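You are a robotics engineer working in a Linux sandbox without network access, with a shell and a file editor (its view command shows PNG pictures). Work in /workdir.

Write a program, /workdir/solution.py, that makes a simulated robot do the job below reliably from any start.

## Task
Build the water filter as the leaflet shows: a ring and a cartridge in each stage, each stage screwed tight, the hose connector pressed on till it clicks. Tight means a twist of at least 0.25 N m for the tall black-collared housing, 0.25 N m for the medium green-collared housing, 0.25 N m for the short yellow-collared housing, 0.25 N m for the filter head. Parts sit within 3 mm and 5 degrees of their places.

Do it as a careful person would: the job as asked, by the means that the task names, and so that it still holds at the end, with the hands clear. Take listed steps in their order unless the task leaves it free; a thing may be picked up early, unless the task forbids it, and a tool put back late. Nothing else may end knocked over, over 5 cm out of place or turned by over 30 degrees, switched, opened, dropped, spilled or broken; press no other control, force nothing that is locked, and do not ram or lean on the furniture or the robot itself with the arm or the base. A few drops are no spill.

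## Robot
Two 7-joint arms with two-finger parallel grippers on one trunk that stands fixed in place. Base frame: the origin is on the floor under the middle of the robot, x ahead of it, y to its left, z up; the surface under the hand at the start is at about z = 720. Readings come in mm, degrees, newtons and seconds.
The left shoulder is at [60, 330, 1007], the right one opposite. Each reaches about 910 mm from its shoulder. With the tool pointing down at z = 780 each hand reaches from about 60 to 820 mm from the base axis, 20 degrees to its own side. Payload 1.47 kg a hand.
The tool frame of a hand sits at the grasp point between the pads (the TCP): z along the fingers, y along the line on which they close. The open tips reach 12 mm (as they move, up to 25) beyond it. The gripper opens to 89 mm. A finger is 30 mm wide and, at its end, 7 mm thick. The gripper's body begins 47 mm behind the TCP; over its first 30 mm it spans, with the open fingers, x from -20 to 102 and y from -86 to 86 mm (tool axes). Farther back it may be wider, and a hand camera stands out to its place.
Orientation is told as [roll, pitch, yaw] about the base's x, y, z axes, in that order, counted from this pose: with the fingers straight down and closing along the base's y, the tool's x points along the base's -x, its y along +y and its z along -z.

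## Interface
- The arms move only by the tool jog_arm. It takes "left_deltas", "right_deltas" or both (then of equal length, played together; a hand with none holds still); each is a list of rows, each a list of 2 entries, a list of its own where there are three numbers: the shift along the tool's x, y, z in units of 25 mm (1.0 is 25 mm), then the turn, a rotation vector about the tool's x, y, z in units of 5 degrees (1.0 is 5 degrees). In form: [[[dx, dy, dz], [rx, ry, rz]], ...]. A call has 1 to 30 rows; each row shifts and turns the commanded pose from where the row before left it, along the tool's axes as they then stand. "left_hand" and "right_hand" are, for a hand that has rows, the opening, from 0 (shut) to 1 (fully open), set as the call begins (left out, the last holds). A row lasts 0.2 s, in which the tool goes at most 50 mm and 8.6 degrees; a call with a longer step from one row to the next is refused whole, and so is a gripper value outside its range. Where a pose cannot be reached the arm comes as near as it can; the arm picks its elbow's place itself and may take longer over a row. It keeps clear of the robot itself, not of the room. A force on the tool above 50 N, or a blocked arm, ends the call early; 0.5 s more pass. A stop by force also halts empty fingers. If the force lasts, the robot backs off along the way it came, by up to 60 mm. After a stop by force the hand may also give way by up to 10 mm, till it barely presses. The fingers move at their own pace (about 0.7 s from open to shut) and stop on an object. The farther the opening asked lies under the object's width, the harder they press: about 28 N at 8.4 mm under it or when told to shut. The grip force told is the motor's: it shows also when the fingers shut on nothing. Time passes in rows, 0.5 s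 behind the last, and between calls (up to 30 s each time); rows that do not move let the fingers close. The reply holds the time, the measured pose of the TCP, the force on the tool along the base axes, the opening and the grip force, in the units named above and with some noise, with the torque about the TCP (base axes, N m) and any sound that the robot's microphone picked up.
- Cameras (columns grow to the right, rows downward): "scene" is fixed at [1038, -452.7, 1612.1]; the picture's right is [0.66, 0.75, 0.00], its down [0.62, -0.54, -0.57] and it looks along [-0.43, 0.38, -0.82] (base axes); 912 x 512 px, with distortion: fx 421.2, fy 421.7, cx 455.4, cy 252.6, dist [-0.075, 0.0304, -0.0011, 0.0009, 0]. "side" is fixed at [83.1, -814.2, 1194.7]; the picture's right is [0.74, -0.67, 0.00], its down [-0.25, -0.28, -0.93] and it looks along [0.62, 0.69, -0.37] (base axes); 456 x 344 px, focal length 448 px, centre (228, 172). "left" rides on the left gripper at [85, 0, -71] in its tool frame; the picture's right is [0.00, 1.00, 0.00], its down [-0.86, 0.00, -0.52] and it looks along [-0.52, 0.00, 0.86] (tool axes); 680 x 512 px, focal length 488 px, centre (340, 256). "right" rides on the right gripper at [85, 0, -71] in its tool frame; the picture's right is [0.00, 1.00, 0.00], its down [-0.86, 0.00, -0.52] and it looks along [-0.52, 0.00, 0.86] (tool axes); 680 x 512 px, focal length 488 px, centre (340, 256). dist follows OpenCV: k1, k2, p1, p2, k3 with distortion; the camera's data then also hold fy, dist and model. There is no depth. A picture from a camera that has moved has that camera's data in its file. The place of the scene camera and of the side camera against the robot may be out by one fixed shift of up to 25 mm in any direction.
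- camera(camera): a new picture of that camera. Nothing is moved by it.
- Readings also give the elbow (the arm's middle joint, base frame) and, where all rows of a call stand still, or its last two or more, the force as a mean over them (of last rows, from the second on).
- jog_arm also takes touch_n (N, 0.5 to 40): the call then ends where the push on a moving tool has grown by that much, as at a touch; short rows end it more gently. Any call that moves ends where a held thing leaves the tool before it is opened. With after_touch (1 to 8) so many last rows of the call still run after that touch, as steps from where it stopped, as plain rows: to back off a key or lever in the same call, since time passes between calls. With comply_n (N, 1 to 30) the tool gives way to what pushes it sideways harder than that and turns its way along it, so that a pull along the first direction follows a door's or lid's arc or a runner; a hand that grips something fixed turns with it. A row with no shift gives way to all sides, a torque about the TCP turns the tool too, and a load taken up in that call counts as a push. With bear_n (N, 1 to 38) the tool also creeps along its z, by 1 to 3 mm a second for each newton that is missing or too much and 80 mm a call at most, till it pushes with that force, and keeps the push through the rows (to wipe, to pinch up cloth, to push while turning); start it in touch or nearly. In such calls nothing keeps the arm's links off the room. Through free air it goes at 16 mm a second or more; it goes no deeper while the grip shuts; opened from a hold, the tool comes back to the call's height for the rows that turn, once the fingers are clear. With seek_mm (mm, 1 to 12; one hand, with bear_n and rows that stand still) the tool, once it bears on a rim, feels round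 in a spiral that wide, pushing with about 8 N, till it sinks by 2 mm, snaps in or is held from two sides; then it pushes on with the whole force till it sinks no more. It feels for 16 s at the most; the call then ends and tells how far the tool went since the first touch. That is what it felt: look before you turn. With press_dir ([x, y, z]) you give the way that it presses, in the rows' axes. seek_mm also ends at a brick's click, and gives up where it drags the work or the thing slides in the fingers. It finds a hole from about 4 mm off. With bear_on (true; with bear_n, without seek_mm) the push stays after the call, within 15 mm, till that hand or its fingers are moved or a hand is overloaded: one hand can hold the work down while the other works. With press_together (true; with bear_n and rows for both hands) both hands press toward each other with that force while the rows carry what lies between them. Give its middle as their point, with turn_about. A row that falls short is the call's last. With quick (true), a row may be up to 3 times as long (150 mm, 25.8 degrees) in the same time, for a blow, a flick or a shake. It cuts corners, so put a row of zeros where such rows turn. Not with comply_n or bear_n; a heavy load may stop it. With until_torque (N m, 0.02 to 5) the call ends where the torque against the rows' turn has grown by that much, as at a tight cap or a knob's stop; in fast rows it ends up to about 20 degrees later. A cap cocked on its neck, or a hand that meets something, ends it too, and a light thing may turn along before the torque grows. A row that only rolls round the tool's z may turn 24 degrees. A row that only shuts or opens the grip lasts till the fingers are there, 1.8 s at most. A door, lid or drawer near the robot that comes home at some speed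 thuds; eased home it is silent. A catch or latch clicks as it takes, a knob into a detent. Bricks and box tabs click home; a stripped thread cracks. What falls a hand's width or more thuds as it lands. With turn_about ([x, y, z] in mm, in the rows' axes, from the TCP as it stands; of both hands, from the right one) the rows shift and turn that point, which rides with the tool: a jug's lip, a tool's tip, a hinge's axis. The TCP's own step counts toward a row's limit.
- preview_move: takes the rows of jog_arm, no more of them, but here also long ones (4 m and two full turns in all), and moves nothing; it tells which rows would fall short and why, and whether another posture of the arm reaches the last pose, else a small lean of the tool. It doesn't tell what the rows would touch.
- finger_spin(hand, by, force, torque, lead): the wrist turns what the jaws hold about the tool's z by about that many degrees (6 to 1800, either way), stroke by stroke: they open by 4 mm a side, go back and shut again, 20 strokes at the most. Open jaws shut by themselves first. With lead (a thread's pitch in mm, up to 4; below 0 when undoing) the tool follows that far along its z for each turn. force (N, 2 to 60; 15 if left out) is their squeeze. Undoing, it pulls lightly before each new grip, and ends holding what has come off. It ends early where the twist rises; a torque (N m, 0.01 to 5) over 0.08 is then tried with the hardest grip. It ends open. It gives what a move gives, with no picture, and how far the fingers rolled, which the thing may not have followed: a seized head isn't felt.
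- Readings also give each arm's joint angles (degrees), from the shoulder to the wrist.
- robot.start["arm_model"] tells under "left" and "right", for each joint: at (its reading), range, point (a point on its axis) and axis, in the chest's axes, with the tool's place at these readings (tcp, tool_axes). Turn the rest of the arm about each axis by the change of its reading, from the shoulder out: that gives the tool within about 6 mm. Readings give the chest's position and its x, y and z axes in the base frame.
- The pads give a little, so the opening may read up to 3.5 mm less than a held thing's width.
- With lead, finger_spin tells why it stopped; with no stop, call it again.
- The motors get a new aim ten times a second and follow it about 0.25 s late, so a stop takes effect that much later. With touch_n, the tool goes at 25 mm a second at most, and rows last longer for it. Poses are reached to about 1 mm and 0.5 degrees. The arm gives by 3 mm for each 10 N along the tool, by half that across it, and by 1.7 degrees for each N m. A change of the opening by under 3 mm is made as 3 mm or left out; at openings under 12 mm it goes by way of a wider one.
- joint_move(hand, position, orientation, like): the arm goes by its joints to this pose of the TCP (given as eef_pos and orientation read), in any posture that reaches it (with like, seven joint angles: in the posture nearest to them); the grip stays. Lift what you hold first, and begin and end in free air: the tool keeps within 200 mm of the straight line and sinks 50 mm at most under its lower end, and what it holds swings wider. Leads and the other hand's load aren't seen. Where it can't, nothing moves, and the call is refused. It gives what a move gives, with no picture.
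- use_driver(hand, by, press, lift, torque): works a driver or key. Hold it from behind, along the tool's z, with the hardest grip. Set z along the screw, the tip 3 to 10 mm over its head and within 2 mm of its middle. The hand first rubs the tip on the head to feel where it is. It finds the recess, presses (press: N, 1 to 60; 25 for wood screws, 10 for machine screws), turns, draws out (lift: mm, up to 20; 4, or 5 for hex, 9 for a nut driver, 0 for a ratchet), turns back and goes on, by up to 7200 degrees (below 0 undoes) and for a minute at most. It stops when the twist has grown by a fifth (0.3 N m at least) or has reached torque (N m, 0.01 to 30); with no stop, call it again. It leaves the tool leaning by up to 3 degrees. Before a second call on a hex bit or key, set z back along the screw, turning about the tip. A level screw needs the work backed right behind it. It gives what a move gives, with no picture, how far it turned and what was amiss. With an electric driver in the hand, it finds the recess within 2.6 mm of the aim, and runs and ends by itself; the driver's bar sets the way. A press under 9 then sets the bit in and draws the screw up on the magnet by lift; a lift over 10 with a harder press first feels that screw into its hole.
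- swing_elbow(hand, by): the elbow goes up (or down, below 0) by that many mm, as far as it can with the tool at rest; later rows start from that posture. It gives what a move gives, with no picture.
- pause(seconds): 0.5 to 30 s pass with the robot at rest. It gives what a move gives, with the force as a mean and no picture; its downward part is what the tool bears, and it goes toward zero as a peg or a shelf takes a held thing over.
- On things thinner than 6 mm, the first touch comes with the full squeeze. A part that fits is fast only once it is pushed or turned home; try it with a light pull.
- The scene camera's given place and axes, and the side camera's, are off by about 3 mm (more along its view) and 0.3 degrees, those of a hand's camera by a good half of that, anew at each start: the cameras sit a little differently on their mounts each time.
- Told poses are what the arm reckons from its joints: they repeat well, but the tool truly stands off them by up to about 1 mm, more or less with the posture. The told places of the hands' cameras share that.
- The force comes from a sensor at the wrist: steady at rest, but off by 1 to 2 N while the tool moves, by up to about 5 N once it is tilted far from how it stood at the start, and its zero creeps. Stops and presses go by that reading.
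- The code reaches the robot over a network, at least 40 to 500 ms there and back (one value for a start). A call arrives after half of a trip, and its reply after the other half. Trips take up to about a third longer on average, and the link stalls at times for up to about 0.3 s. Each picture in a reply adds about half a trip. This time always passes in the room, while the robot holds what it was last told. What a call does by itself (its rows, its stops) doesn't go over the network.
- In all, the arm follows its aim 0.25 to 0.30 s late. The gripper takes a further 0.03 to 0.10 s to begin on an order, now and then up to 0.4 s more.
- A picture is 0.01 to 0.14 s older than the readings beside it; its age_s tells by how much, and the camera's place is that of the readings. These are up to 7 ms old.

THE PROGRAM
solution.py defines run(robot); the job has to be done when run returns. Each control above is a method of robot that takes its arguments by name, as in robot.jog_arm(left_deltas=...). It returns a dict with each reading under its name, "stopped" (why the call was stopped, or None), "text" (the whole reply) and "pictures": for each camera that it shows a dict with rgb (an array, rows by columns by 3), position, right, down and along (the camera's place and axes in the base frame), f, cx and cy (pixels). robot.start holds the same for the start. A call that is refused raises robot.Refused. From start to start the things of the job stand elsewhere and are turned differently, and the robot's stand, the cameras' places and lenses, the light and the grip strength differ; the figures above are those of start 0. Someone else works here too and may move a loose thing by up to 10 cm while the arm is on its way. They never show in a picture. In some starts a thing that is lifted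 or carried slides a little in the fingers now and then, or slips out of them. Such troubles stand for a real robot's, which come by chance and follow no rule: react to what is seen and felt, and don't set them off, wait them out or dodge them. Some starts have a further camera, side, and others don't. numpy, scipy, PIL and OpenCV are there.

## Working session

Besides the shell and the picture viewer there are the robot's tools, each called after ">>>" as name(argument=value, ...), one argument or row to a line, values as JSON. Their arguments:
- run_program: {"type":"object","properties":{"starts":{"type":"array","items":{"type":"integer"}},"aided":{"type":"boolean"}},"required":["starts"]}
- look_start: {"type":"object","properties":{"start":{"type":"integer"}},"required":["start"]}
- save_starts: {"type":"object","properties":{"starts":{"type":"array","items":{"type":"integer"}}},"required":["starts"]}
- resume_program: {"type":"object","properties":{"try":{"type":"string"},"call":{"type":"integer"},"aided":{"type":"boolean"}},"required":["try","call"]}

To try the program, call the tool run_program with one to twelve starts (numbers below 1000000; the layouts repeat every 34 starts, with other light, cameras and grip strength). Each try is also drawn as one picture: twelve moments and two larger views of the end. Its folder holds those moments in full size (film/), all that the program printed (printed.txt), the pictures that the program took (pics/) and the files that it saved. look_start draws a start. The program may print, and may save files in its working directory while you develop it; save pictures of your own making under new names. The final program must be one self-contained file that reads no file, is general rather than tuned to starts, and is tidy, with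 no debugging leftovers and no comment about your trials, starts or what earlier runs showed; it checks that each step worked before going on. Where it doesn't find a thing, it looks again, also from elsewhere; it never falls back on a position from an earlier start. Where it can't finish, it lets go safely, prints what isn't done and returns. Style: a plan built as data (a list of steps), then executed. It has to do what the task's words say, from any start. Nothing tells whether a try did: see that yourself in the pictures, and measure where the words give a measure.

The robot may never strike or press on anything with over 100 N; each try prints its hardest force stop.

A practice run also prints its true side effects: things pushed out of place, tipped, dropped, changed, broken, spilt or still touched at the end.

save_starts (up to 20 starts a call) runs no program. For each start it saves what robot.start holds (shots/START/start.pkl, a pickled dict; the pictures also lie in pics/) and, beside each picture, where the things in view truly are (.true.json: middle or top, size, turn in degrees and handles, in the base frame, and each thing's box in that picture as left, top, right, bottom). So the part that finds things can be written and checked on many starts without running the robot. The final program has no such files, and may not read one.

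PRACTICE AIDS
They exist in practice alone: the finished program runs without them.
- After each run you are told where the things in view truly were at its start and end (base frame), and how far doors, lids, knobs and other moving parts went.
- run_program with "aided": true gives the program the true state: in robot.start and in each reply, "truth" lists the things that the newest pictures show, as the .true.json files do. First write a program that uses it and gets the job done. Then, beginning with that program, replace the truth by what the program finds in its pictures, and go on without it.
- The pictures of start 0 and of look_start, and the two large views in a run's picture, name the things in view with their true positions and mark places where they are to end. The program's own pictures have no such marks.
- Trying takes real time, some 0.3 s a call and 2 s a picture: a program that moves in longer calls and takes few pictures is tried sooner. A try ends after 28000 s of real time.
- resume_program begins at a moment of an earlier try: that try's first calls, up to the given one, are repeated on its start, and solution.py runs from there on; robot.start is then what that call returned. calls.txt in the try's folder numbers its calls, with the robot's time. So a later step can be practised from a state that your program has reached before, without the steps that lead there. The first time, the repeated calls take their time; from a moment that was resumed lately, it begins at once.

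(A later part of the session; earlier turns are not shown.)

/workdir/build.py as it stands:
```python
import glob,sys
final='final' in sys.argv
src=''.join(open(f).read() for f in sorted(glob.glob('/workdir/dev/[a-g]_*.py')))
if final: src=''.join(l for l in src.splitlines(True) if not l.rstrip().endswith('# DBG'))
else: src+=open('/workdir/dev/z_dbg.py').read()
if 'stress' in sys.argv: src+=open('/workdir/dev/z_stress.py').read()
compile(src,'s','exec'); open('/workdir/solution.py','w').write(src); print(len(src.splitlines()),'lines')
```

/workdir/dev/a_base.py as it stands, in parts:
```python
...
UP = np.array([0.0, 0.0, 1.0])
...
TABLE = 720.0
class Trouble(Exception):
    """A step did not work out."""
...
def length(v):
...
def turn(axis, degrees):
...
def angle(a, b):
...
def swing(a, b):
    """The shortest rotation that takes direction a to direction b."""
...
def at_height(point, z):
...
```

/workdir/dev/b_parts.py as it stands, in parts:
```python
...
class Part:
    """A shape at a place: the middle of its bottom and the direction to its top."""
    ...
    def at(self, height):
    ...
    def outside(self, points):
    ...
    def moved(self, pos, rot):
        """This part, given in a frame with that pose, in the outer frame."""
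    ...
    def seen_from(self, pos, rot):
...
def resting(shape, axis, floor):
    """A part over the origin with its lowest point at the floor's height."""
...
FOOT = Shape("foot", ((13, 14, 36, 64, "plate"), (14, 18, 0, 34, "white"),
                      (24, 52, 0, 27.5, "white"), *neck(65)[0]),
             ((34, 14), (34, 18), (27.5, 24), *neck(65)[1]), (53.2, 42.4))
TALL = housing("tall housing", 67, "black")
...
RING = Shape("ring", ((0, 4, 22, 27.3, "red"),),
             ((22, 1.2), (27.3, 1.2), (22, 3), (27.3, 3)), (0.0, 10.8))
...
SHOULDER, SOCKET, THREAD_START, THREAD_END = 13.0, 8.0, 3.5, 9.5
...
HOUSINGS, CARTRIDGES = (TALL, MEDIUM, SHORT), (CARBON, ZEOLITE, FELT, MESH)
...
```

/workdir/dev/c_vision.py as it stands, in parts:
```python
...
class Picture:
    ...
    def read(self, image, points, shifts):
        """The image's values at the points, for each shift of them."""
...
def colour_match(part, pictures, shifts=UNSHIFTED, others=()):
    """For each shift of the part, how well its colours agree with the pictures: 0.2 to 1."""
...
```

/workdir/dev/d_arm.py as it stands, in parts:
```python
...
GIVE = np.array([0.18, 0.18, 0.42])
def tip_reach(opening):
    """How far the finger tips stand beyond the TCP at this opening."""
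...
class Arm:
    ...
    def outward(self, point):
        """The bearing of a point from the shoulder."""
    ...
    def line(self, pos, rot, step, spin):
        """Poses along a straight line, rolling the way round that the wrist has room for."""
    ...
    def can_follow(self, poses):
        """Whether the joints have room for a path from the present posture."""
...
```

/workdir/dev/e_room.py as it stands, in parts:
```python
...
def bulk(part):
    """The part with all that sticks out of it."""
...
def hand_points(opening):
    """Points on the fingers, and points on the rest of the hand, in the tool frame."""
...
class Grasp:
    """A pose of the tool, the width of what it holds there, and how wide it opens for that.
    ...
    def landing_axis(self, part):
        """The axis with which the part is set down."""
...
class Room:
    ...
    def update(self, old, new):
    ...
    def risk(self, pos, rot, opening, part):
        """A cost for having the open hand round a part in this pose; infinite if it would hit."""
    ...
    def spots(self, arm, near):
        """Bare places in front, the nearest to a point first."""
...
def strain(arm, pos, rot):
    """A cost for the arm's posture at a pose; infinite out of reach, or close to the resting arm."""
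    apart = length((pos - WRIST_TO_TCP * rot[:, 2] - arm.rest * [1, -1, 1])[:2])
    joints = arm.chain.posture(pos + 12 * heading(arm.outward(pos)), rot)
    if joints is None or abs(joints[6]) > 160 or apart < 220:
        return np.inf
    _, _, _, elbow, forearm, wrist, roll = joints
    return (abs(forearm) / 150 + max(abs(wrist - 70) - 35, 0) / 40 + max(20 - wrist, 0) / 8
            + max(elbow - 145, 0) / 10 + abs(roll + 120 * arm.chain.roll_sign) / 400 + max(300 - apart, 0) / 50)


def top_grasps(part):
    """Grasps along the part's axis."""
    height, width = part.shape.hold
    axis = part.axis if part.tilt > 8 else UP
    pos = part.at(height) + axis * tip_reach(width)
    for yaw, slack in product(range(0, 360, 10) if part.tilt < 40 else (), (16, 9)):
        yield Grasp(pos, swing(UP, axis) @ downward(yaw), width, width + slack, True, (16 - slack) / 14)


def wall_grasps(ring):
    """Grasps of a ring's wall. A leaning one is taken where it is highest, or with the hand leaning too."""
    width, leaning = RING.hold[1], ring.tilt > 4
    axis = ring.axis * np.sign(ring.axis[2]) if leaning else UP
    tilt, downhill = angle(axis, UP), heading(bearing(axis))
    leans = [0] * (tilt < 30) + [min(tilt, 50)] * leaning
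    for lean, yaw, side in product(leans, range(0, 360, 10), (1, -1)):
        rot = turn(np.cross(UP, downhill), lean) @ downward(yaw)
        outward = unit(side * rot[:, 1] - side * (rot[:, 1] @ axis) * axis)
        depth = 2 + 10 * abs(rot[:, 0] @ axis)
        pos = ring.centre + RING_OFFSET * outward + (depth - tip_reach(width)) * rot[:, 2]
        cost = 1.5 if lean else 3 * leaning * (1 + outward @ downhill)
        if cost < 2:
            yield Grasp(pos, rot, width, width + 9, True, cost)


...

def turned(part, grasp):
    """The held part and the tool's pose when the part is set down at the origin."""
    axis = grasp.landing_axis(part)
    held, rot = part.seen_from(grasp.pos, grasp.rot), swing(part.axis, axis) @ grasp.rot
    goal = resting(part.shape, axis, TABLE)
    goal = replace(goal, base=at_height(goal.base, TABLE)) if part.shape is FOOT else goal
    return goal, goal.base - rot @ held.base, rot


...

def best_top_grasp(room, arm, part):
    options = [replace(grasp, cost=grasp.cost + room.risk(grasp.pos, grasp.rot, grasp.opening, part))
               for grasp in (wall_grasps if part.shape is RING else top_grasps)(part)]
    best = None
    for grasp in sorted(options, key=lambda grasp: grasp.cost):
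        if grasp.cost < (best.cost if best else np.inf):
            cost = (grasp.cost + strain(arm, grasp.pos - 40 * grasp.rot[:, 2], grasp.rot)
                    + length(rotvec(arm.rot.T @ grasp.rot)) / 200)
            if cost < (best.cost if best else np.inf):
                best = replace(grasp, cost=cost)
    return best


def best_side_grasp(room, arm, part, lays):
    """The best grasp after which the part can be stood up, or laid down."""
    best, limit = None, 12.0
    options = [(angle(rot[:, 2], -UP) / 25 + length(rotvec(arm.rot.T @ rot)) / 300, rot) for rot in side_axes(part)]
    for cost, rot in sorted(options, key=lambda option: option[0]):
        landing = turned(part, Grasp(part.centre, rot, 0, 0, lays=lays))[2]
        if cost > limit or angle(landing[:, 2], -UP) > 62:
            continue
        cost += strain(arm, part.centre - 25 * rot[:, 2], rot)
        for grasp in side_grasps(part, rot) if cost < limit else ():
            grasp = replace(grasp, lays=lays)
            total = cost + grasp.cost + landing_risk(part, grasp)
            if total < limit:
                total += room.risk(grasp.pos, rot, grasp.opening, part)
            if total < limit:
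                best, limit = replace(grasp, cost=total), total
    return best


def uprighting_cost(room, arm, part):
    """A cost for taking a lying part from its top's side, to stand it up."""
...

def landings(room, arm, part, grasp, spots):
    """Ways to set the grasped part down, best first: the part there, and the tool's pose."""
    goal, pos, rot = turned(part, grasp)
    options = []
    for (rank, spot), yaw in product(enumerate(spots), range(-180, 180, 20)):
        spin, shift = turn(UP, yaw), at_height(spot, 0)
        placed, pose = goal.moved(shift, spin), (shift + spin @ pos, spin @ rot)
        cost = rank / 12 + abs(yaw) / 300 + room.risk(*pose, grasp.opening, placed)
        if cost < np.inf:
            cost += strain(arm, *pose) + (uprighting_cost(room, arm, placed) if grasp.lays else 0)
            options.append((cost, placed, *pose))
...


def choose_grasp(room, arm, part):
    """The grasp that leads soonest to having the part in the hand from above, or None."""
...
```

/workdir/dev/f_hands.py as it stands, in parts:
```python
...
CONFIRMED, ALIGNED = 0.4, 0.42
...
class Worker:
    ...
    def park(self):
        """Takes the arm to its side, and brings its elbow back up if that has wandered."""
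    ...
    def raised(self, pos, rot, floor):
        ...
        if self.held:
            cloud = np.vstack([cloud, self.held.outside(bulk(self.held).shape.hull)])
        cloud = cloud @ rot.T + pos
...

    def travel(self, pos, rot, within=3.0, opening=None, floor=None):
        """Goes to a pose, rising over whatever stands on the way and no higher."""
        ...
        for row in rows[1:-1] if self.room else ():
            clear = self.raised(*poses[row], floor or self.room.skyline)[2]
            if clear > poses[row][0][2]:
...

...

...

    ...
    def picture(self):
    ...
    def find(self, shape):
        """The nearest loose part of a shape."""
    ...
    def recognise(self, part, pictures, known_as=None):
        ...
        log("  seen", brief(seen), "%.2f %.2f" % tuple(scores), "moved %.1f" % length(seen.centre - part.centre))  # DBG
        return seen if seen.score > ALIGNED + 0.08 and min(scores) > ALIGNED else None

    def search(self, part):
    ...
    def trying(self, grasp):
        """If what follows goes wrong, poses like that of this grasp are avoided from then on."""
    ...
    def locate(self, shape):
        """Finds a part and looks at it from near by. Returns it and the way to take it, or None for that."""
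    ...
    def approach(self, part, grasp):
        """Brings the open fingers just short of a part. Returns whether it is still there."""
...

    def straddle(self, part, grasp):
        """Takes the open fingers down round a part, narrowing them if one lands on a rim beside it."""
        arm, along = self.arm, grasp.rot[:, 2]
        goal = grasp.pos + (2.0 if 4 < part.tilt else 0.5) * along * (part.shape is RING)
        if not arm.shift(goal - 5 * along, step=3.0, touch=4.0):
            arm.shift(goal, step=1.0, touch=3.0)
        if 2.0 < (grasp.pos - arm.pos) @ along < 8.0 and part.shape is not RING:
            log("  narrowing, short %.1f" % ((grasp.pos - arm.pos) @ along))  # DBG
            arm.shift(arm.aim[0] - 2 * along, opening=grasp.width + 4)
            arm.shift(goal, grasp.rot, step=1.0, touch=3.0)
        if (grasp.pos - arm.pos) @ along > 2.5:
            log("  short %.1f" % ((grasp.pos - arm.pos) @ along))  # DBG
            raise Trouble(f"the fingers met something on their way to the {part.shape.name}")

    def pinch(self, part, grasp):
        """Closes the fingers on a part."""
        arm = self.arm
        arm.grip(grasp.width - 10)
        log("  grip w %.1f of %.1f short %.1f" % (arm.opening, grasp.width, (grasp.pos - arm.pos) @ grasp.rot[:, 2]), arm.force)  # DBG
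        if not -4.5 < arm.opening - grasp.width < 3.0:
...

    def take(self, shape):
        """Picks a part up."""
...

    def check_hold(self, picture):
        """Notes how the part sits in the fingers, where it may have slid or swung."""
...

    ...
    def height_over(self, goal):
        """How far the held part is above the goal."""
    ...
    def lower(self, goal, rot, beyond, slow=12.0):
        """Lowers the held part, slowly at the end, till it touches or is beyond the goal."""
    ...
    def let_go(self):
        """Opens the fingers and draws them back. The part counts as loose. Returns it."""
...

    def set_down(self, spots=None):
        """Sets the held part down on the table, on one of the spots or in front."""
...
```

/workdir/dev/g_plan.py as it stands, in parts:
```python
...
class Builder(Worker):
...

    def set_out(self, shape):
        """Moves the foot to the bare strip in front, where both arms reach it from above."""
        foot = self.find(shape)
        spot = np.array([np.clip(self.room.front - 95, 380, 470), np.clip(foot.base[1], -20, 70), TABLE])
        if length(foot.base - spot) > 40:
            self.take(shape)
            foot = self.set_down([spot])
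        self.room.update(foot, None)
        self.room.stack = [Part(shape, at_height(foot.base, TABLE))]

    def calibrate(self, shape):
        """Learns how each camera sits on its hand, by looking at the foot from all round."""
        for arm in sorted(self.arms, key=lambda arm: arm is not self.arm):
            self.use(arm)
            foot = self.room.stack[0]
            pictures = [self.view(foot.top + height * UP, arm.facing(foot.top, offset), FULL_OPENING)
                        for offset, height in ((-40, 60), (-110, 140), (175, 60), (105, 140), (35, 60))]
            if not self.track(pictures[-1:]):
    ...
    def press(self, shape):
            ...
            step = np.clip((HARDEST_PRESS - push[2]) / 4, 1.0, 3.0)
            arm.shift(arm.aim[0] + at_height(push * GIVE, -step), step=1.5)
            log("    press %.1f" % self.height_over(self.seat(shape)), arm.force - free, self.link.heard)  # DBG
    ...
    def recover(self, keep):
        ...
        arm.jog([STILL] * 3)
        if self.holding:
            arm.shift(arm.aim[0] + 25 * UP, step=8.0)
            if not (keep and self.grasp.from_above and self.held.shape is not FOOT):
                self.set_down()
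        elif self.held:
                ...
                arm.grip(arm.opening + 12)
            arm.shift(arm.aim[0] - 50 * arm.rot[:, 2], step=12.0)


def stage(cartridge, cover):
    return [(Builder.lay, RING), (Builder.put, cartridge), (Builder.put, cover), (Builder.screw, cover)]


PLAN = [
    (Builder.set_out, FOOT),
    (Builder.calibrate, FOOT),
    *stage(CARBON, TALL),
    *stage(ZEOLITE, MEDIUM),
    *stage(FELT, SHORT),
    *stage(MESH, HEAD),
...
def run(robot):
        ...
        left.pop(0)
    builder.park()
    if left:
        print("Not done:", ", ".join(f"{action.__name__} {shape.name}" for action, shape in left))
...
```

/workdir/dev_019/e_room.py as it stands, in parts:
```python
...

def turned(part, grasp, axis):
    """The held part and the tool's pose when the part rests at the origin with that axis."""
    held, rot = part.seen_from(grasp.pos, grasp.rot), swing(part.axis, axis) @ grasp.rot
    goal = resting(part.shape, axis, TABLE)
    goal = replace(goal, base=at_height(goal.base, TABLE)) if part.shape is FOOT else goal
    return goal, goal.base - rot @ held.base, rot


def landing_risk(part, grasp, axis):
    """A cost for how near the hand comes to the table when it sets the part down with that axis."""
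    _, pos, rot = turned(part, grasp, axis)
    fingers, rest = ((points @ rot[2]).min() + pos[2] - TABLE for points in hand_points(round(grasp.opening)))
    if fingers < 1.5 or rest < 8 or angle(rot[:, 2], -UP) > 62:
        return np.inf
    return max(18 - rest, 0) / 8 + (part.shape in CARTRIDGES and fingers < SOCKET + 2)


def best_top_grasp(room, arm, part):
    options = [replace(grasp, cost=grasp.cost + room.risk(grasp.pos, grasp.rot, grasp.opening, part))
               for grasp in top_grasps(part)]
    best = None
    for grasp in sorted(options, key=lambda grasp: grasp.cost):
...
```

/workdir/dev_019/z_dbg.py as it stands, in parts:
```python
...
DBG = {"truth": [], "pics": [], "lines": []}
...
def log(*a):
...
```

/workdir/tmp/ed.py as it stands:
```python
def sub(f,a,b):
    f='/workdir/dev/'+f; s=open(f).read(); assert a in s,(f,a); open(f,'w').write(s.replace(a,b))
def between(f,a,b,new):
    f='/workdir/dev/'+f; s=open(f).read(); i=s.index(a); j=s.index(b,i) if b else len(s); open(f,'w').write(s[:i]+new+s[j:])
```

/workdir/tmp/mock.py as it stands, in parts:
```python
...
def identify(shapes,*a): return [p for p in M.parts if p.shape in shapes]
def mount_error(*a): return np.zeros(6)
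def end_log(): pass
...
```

```bash
cd /workdir && export OMP_NUM_THREADS=1 OPENBLAS_NUM_THREADS=1; cp -r dev dev_022; cat > tmp/e.py <<'E'
exec(open('/workdir/tmp/ed.py').read())
# 2. ring colour
sub('f_hands.py','''        return seen if seen.score > ALIGNED + 0.08 and min(scores) > ALIGNED else None
''','''        if part.shape is RING and colour_match(seen, pictures, others=others)[0] < 0.5:
            return None
        return seen if seen.score > ALIGNED + 0.08 and min(scores) > ALIGNED else None
''')
# 3. ring grip
between('f_hands.py','    def straddle(','    def pinch(','''    def straddle(self, part, grasp):
        """Takes the open fingers down round a part, narrowing them if one lands on a rim beside it.

        For a ring the tips are set on what it lies on, or it would be squeezed out under them.
        """
        arm, along = self.arm, grasp.rot[:, 2]
        if not arm.shift(grasp.pos - 5 * along, step=3.0, touch=4.0):
            arm.shift(grasp.pos, step=1.0, touch=3.0)
        if 2.0 < (grasp.pos - arm.pos) @ along < 8.0 and part.shape is not RING:
            log("  narrowing, short %.1f" % ((grasp.pos - arm.pos) @ along))  # DBG
            arm.shift(arm.aim[0] - 2 * along, opening=grasp.width + 4)
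            arm.shift(grasp.pos, grasp.rot, step=1.0, touch=3.0)
        if (grasp.pos - arm.pos) @ along > 2.5:
            log("  short %.1f" % ((grasp.pos - arm.pos) @ along))  # DBG
            raise Trouble(f"the fingers met something on their way to the {part.shape.name}")
        if part.shape is RING:
            arm.shift(arm.aim[0] + 3 * along, step=1.0)

''')
sub('e_room.py','''        cost = 1.5 if lean else 3 * leaning * (1 + outward @ downhill)
''','''        cost = 1.5 if lean else 3 * (1 + outward @ downhill) if leaning else 0.8 * abs(outward[0])
''')
sub('e_room.py','''    """Grasps of a ring's wall. A leaning one is taken where it is highest, or with the hand leaning too."""
''','''    """Grasps of a ring's wall.

    A level one is best taken between the rails that it lies on. A leaning one is taken
    where it is highest, or with the hand leaning too.
    """
''')
# 4. landings
between('e_room.py','def turned(','def best_top_grasp(','''def turned(part, grasp, axis):
    """The held part and the tool's pose when the part is set down at the origin with that axis."""
    held, rot = part.seen_from(grasp.pos, grasp.rot), swing(part.axis, axis) @ grasp.rot
    goal = resting(part.shape, axis, TABLE)
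    return goal, goal.base - rot @ held.base, rot


def hand_heights(pos, rot, opening):
    """How far the fingers and the rest of the hand are above the table."""
    return [(points @ rot[2]).min() + pos[2] - TABLE for points in hand_points(round(opening))]


def landing_risk(part, grasp):
    """A cost for how near the hand comes to the table when it sets the part down."""
    fingers, rest = hand_heights(*turned(part, grasp, grasp.landing_axis(part))[1:], grasp.opening)
    if fingers < 1.5 or rest < 8:
        return np.inf
    return max(18 - rest, 0) / 8 + max(5 - fingers, 0) / 3 + (part.shape in CARTRIDGES and fingers < SOCKET + 2)


''')
sub('e_room.py','''        landing = turned(part, Grasp(part.centre, rot, 0, 0, lays=lays))[2]
        if cost > limit or angle(landing[:, 2], -UP) > 62:
''','''        landing = swing(part.axis, Grasp(part.centre, rot, 0, 0, lays=lays).landing_axis(part)) @ rot
        if cost > limit or angle(landing[:, 2], -UP) > 62:
''')
between('e_room.py','def landings(','def choose_grasp(','''def landings(room, arm, part, grasp, axis):
    """Ways to set the grasped part down in front, best first: the part there, and the tool's pose."""
    goal, pos, rot = turned(part, grasp, axis)
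    fingers, rest = hand_heights(pos, rot, grasp.opening)
    lift, options = max(2.5 - fingers, 6.5 - rest, 0) * UP, []
    for (rank, spot), yaw in product(enumerate(room.spots(arm, part.centre)[:24]), range(-180, 180, 20)):
        spin, shift = turn(UP, yaw), at_height(spot, 0)
        placed, pose = goal.moved(shift, spin), (shift + lift + spin @ pos, spin @ rot)
        cost = rank / 12 + abs(yaw) / 300 + room.risk(*pose, grasp.opening, placed)
        if cost < np.inf:
            cost += strain(arm, *pose) + (uprighting_cost(room, arm, placed) if grasp.lays else 0)
            options.append((cost, goal.moved(shift + lift, spin), *pose))
    return [option[1:] for option in sorted(options, key=lambda option: option[0]) if option[0] < np.inf]


''')
between('f_hands.py','    def set_down(',None,'''    def set_down(self):
        """Sets the held part down on the table in front: as was planned, else as it hangs."""
        arm, room = self.arm, self.room
        part = self.held.moved(arm.pos, arm.rot)
        grasp = replace(self.grasp, pos=arm.pos, rot=arm.rot)
        options = (landings(room, arm, part, grasp, grasp.landing_axis(part))
                   or landings(room, arm, part, grasp, part.axis))
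        if not options:
            raise Trouble(f"there is no place to set the {part.shape.name} down")
        goal, pos, rot = next((option for option in options[:30] if
                               arm.can_follow(arm.line(option[1] + 70 * UP, option[2], 40.0, 12.0))), options[0])
        log("  set down at", goal.centre, goal.axis, "lean %.0f" % angle(rot[:, 2], -UP))  # DBG
        with self.trying(replace(grasp, pos=pos, rot=rot)):
            self.travel(pos + 26 * UP, rot)
            self.check_hold(self.picture())
            self.lower(goal, rot, 14.0)
            if self.height_over(goal) > 6:
                raise Trouble(f"something is in the way of the {part.shape.name}")
        self.let_go()

    def slide(self, place):
        """Slides the held part over the table, bearing a little of its weight."""
        arm = self.arm
        way = at_height(place - self.held.moved(arm.pos, arm.rot).base, 0)
        stopped = arm.shift(arm.aim[0] + way, step=5.0, touch=18.0)
        log("  slid", way, arm.pos, arm.force, arm.read("ft_torque"), arm.read("joint angles"))  # DBG
        if stopped or not self.holding:
            raise Trouble(f"the {self.held.shape.name} does not slide along")


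''')
# 1. foot
between('f_hands.py','    def take(','    def check_hold(','''    def seize(self, shape):
        """Closes the fingers on a part where it stands."""
        for _ in range(4):
            part, grasp = self.locate(shape)
            with self.trying(grasp):
                if grasp and self.approach(part, grasp):
                    self.straddle(part, grasp)
                    self.pinch(part, grasp)
                    return
        raise Trouble(f"the fingers can't be brought to the {shape.name}")

    def take(self, shape):
        """Picks a part up."""
        self.seize(shape)
        self.arm.shift(self.arm.aim[0] + 28 * UP, step=7.0)
        self.check_hold(self.picture())

''')
between('g_plan.py','    def set_out(','    def calibrate(','''    def set_out(self, shape):
        """Slides the foot, which is too heavy to lift, to the front, where both arms reach it from above."""
        foot = self.find(shape)
        spot = np.array([np.clip(self.room.front - 105, 385, 460), np.clip(foot.base[1], -20, 70), TABLE])
        if length(foot.base - spot) > 25:
            self.seize(shape)
            arm, foot = self.arm, self.held.moved(self.arm.pos, self.arm.rot)
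            arm.shift(arm.aim[0] + 2 * UP, step=1.0)
            log("  bears", arm.force)  # DBG
            self.slide([spot[0], foot.base[1], TABLE])
            self.slide(spot)
            arm.shift(arm.aim[0] - 2 * UP, step=1.0)
            foot = self.let_go()
        self.room.update(foot, None)
        self.room.stack = [Part(shape, at_height(foot.base, TABLE))]

''')
sub('g_plan.py','''        if self.holding:
            arm.shift(arm.aim[0] + 25 * UP, step=8.0)
            if not (keep and self.grasp.from_above and self.held.shape is not FOOT):
''','''        if self.held and self.held.shape is FOOT:
            self.let_go()
        elif self.holding:
            arm.shift(arm.aim[0] + 25 * UP, step=8.0)
            if not (keep and self.grasp.from_above):
''')
sub('e_room.py','''    pos = part.at(height) + axis * tip_reach(width)
''','''    base = at_height(part.base, TABLE) if part.shape is FOOT else part.base
    pos = base + height * part.axis + tip_reach(width) * axis
''')
sub('b_parts.py','(53.2, 42.4))','(54.5, 42.4))')
sub('e_room.py','''            + max(elbow - 145, 0) / 10 + abs(roll + 120 * arm.chain.roll_sign) / 400 + max(300 - apart, 0) / 50)
''','''            + max(elbow - 145, 0) / 10 + abs(roll + 120 * arm.chain.roll_sign) / 400
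            + max(abs(roll) - 130, 0) / 60 + max(300 - apart, 0) / 50)
''')
sub('f_hands.py','''    def travel(self, pos, rot, within=3.0, opening=None, floor=None):''','''    def travel(self, pos, rot, within=3.0, opening=None):''')
sub('f_hands.py','''floor or self.room.skyline''','''self.room.skyline''')
sub('f_hands.py','''        cloud = np.vstack([cloud, self.held.outside(bulk(self.held).shape.hull)])''','''        cloud = np.vstack([cloud, self.held.outside(self.held.shape.hull)])''')
# 5. snap
sub('g_plan.py','''at_height(push * GIVE, -step), step=1.5)''','''at_height(push * GIVE, -step), step=1.5, touch=30.0)''')
sub('g_plan.py','''            arm.shift(arm.aim[0] - 50 * arm.rot[:, 2], step=12.0)

''','''            arm.shift(arm.aim[0] - 50 * arm.rot[:, 2], step=12.0)

    def withdraw(self):
        """Lowers what is still held till it rests, lets go of it and takes the arm aside."""
        try:
            if self.holding:
                self.arm.shift(at_height(self.arm.pos, TABLE + 15), step=4.0, touch=4.0)
                self.let_go()
            self.park()
        except Trouble as trouble:
            print(f"while withdrawing: {trouble}")

''')
sub('g_plan.py','''    builder.park()
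''','''    builder.withdraw()
''')
E
python3 tmp/e.py && python3 build.py && grep -n "pinch\|take\b" tmp/mock.py | head -5; timeout 550 python3 tmp/mock.py 0 1 8 9 18 19 31 | cut -c1-250
```

```text
1948 lines
32:            if "pinch" in names and w<m.r[h+'_width']: w+=10
0 t 603 calls 223 cpu 3 side: 0 | lay ring: the ring does not lie on its shoulder lay ring: the ring does not lie on its shoulder lay ring: the ring does not lie on its shoulder lay ring: the ring does not lie on its shoulder lay ring: the ring does 
1 t 385 calls 128 cpu 4 side: 0 | lay ring: the fingers can't be brought to the ring lay ring: the fingers can't be brought to the ring lay ring: the fingers can't be brought to the ring lay ring: the fingers can't be brought to the ring lay ring: th
8 t 384 calls 128 cpu 4 side: 0 | lay ring: the fingers can't be brought to the ring lay ring: the fingers can't be brought to the ring lay ring: the fingers can't be brought to the ring lay ring: the fingers can't be brought to the ring lay ring: th
9 t 385 calls 127 cpu 4 side: 0 | lay ring: the fingers can't be brought to the ring lay ring: the fingers can't be brought to the ring lay ring: the fingers can't be brought to the ring lay ring: the fingers can't be brought to the ring lay ring: th
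18 t 605 calls 223 cpu 3 side: 0 | lay ring: the ring does not lie on its shoulder lay ring: the ring does not lie on its shoulder lay ring: the ring does not lie on its shoulder lay ring: the ring does not lie on its shoulder lay ring: the ring does
19 t 384 calls 127 cpu 4 side: 0 | lay ring: the fingers can't be brought to the ring lay ring: the fingers can't be brought to the ring lay ring: the fingers can't be brought to the ring lay ring: the fingers can't be brought to the ring lay ring: t
31 t 385 calls 128 cpu 4 side: 0 | lay ring: the fingers can't be brought to the ring lay ring: the fingers can't be brought to the ring lay ring: the fingers can't be brought to the ring lay ring: the fingers can't be brought to the ring lay ring: t
```

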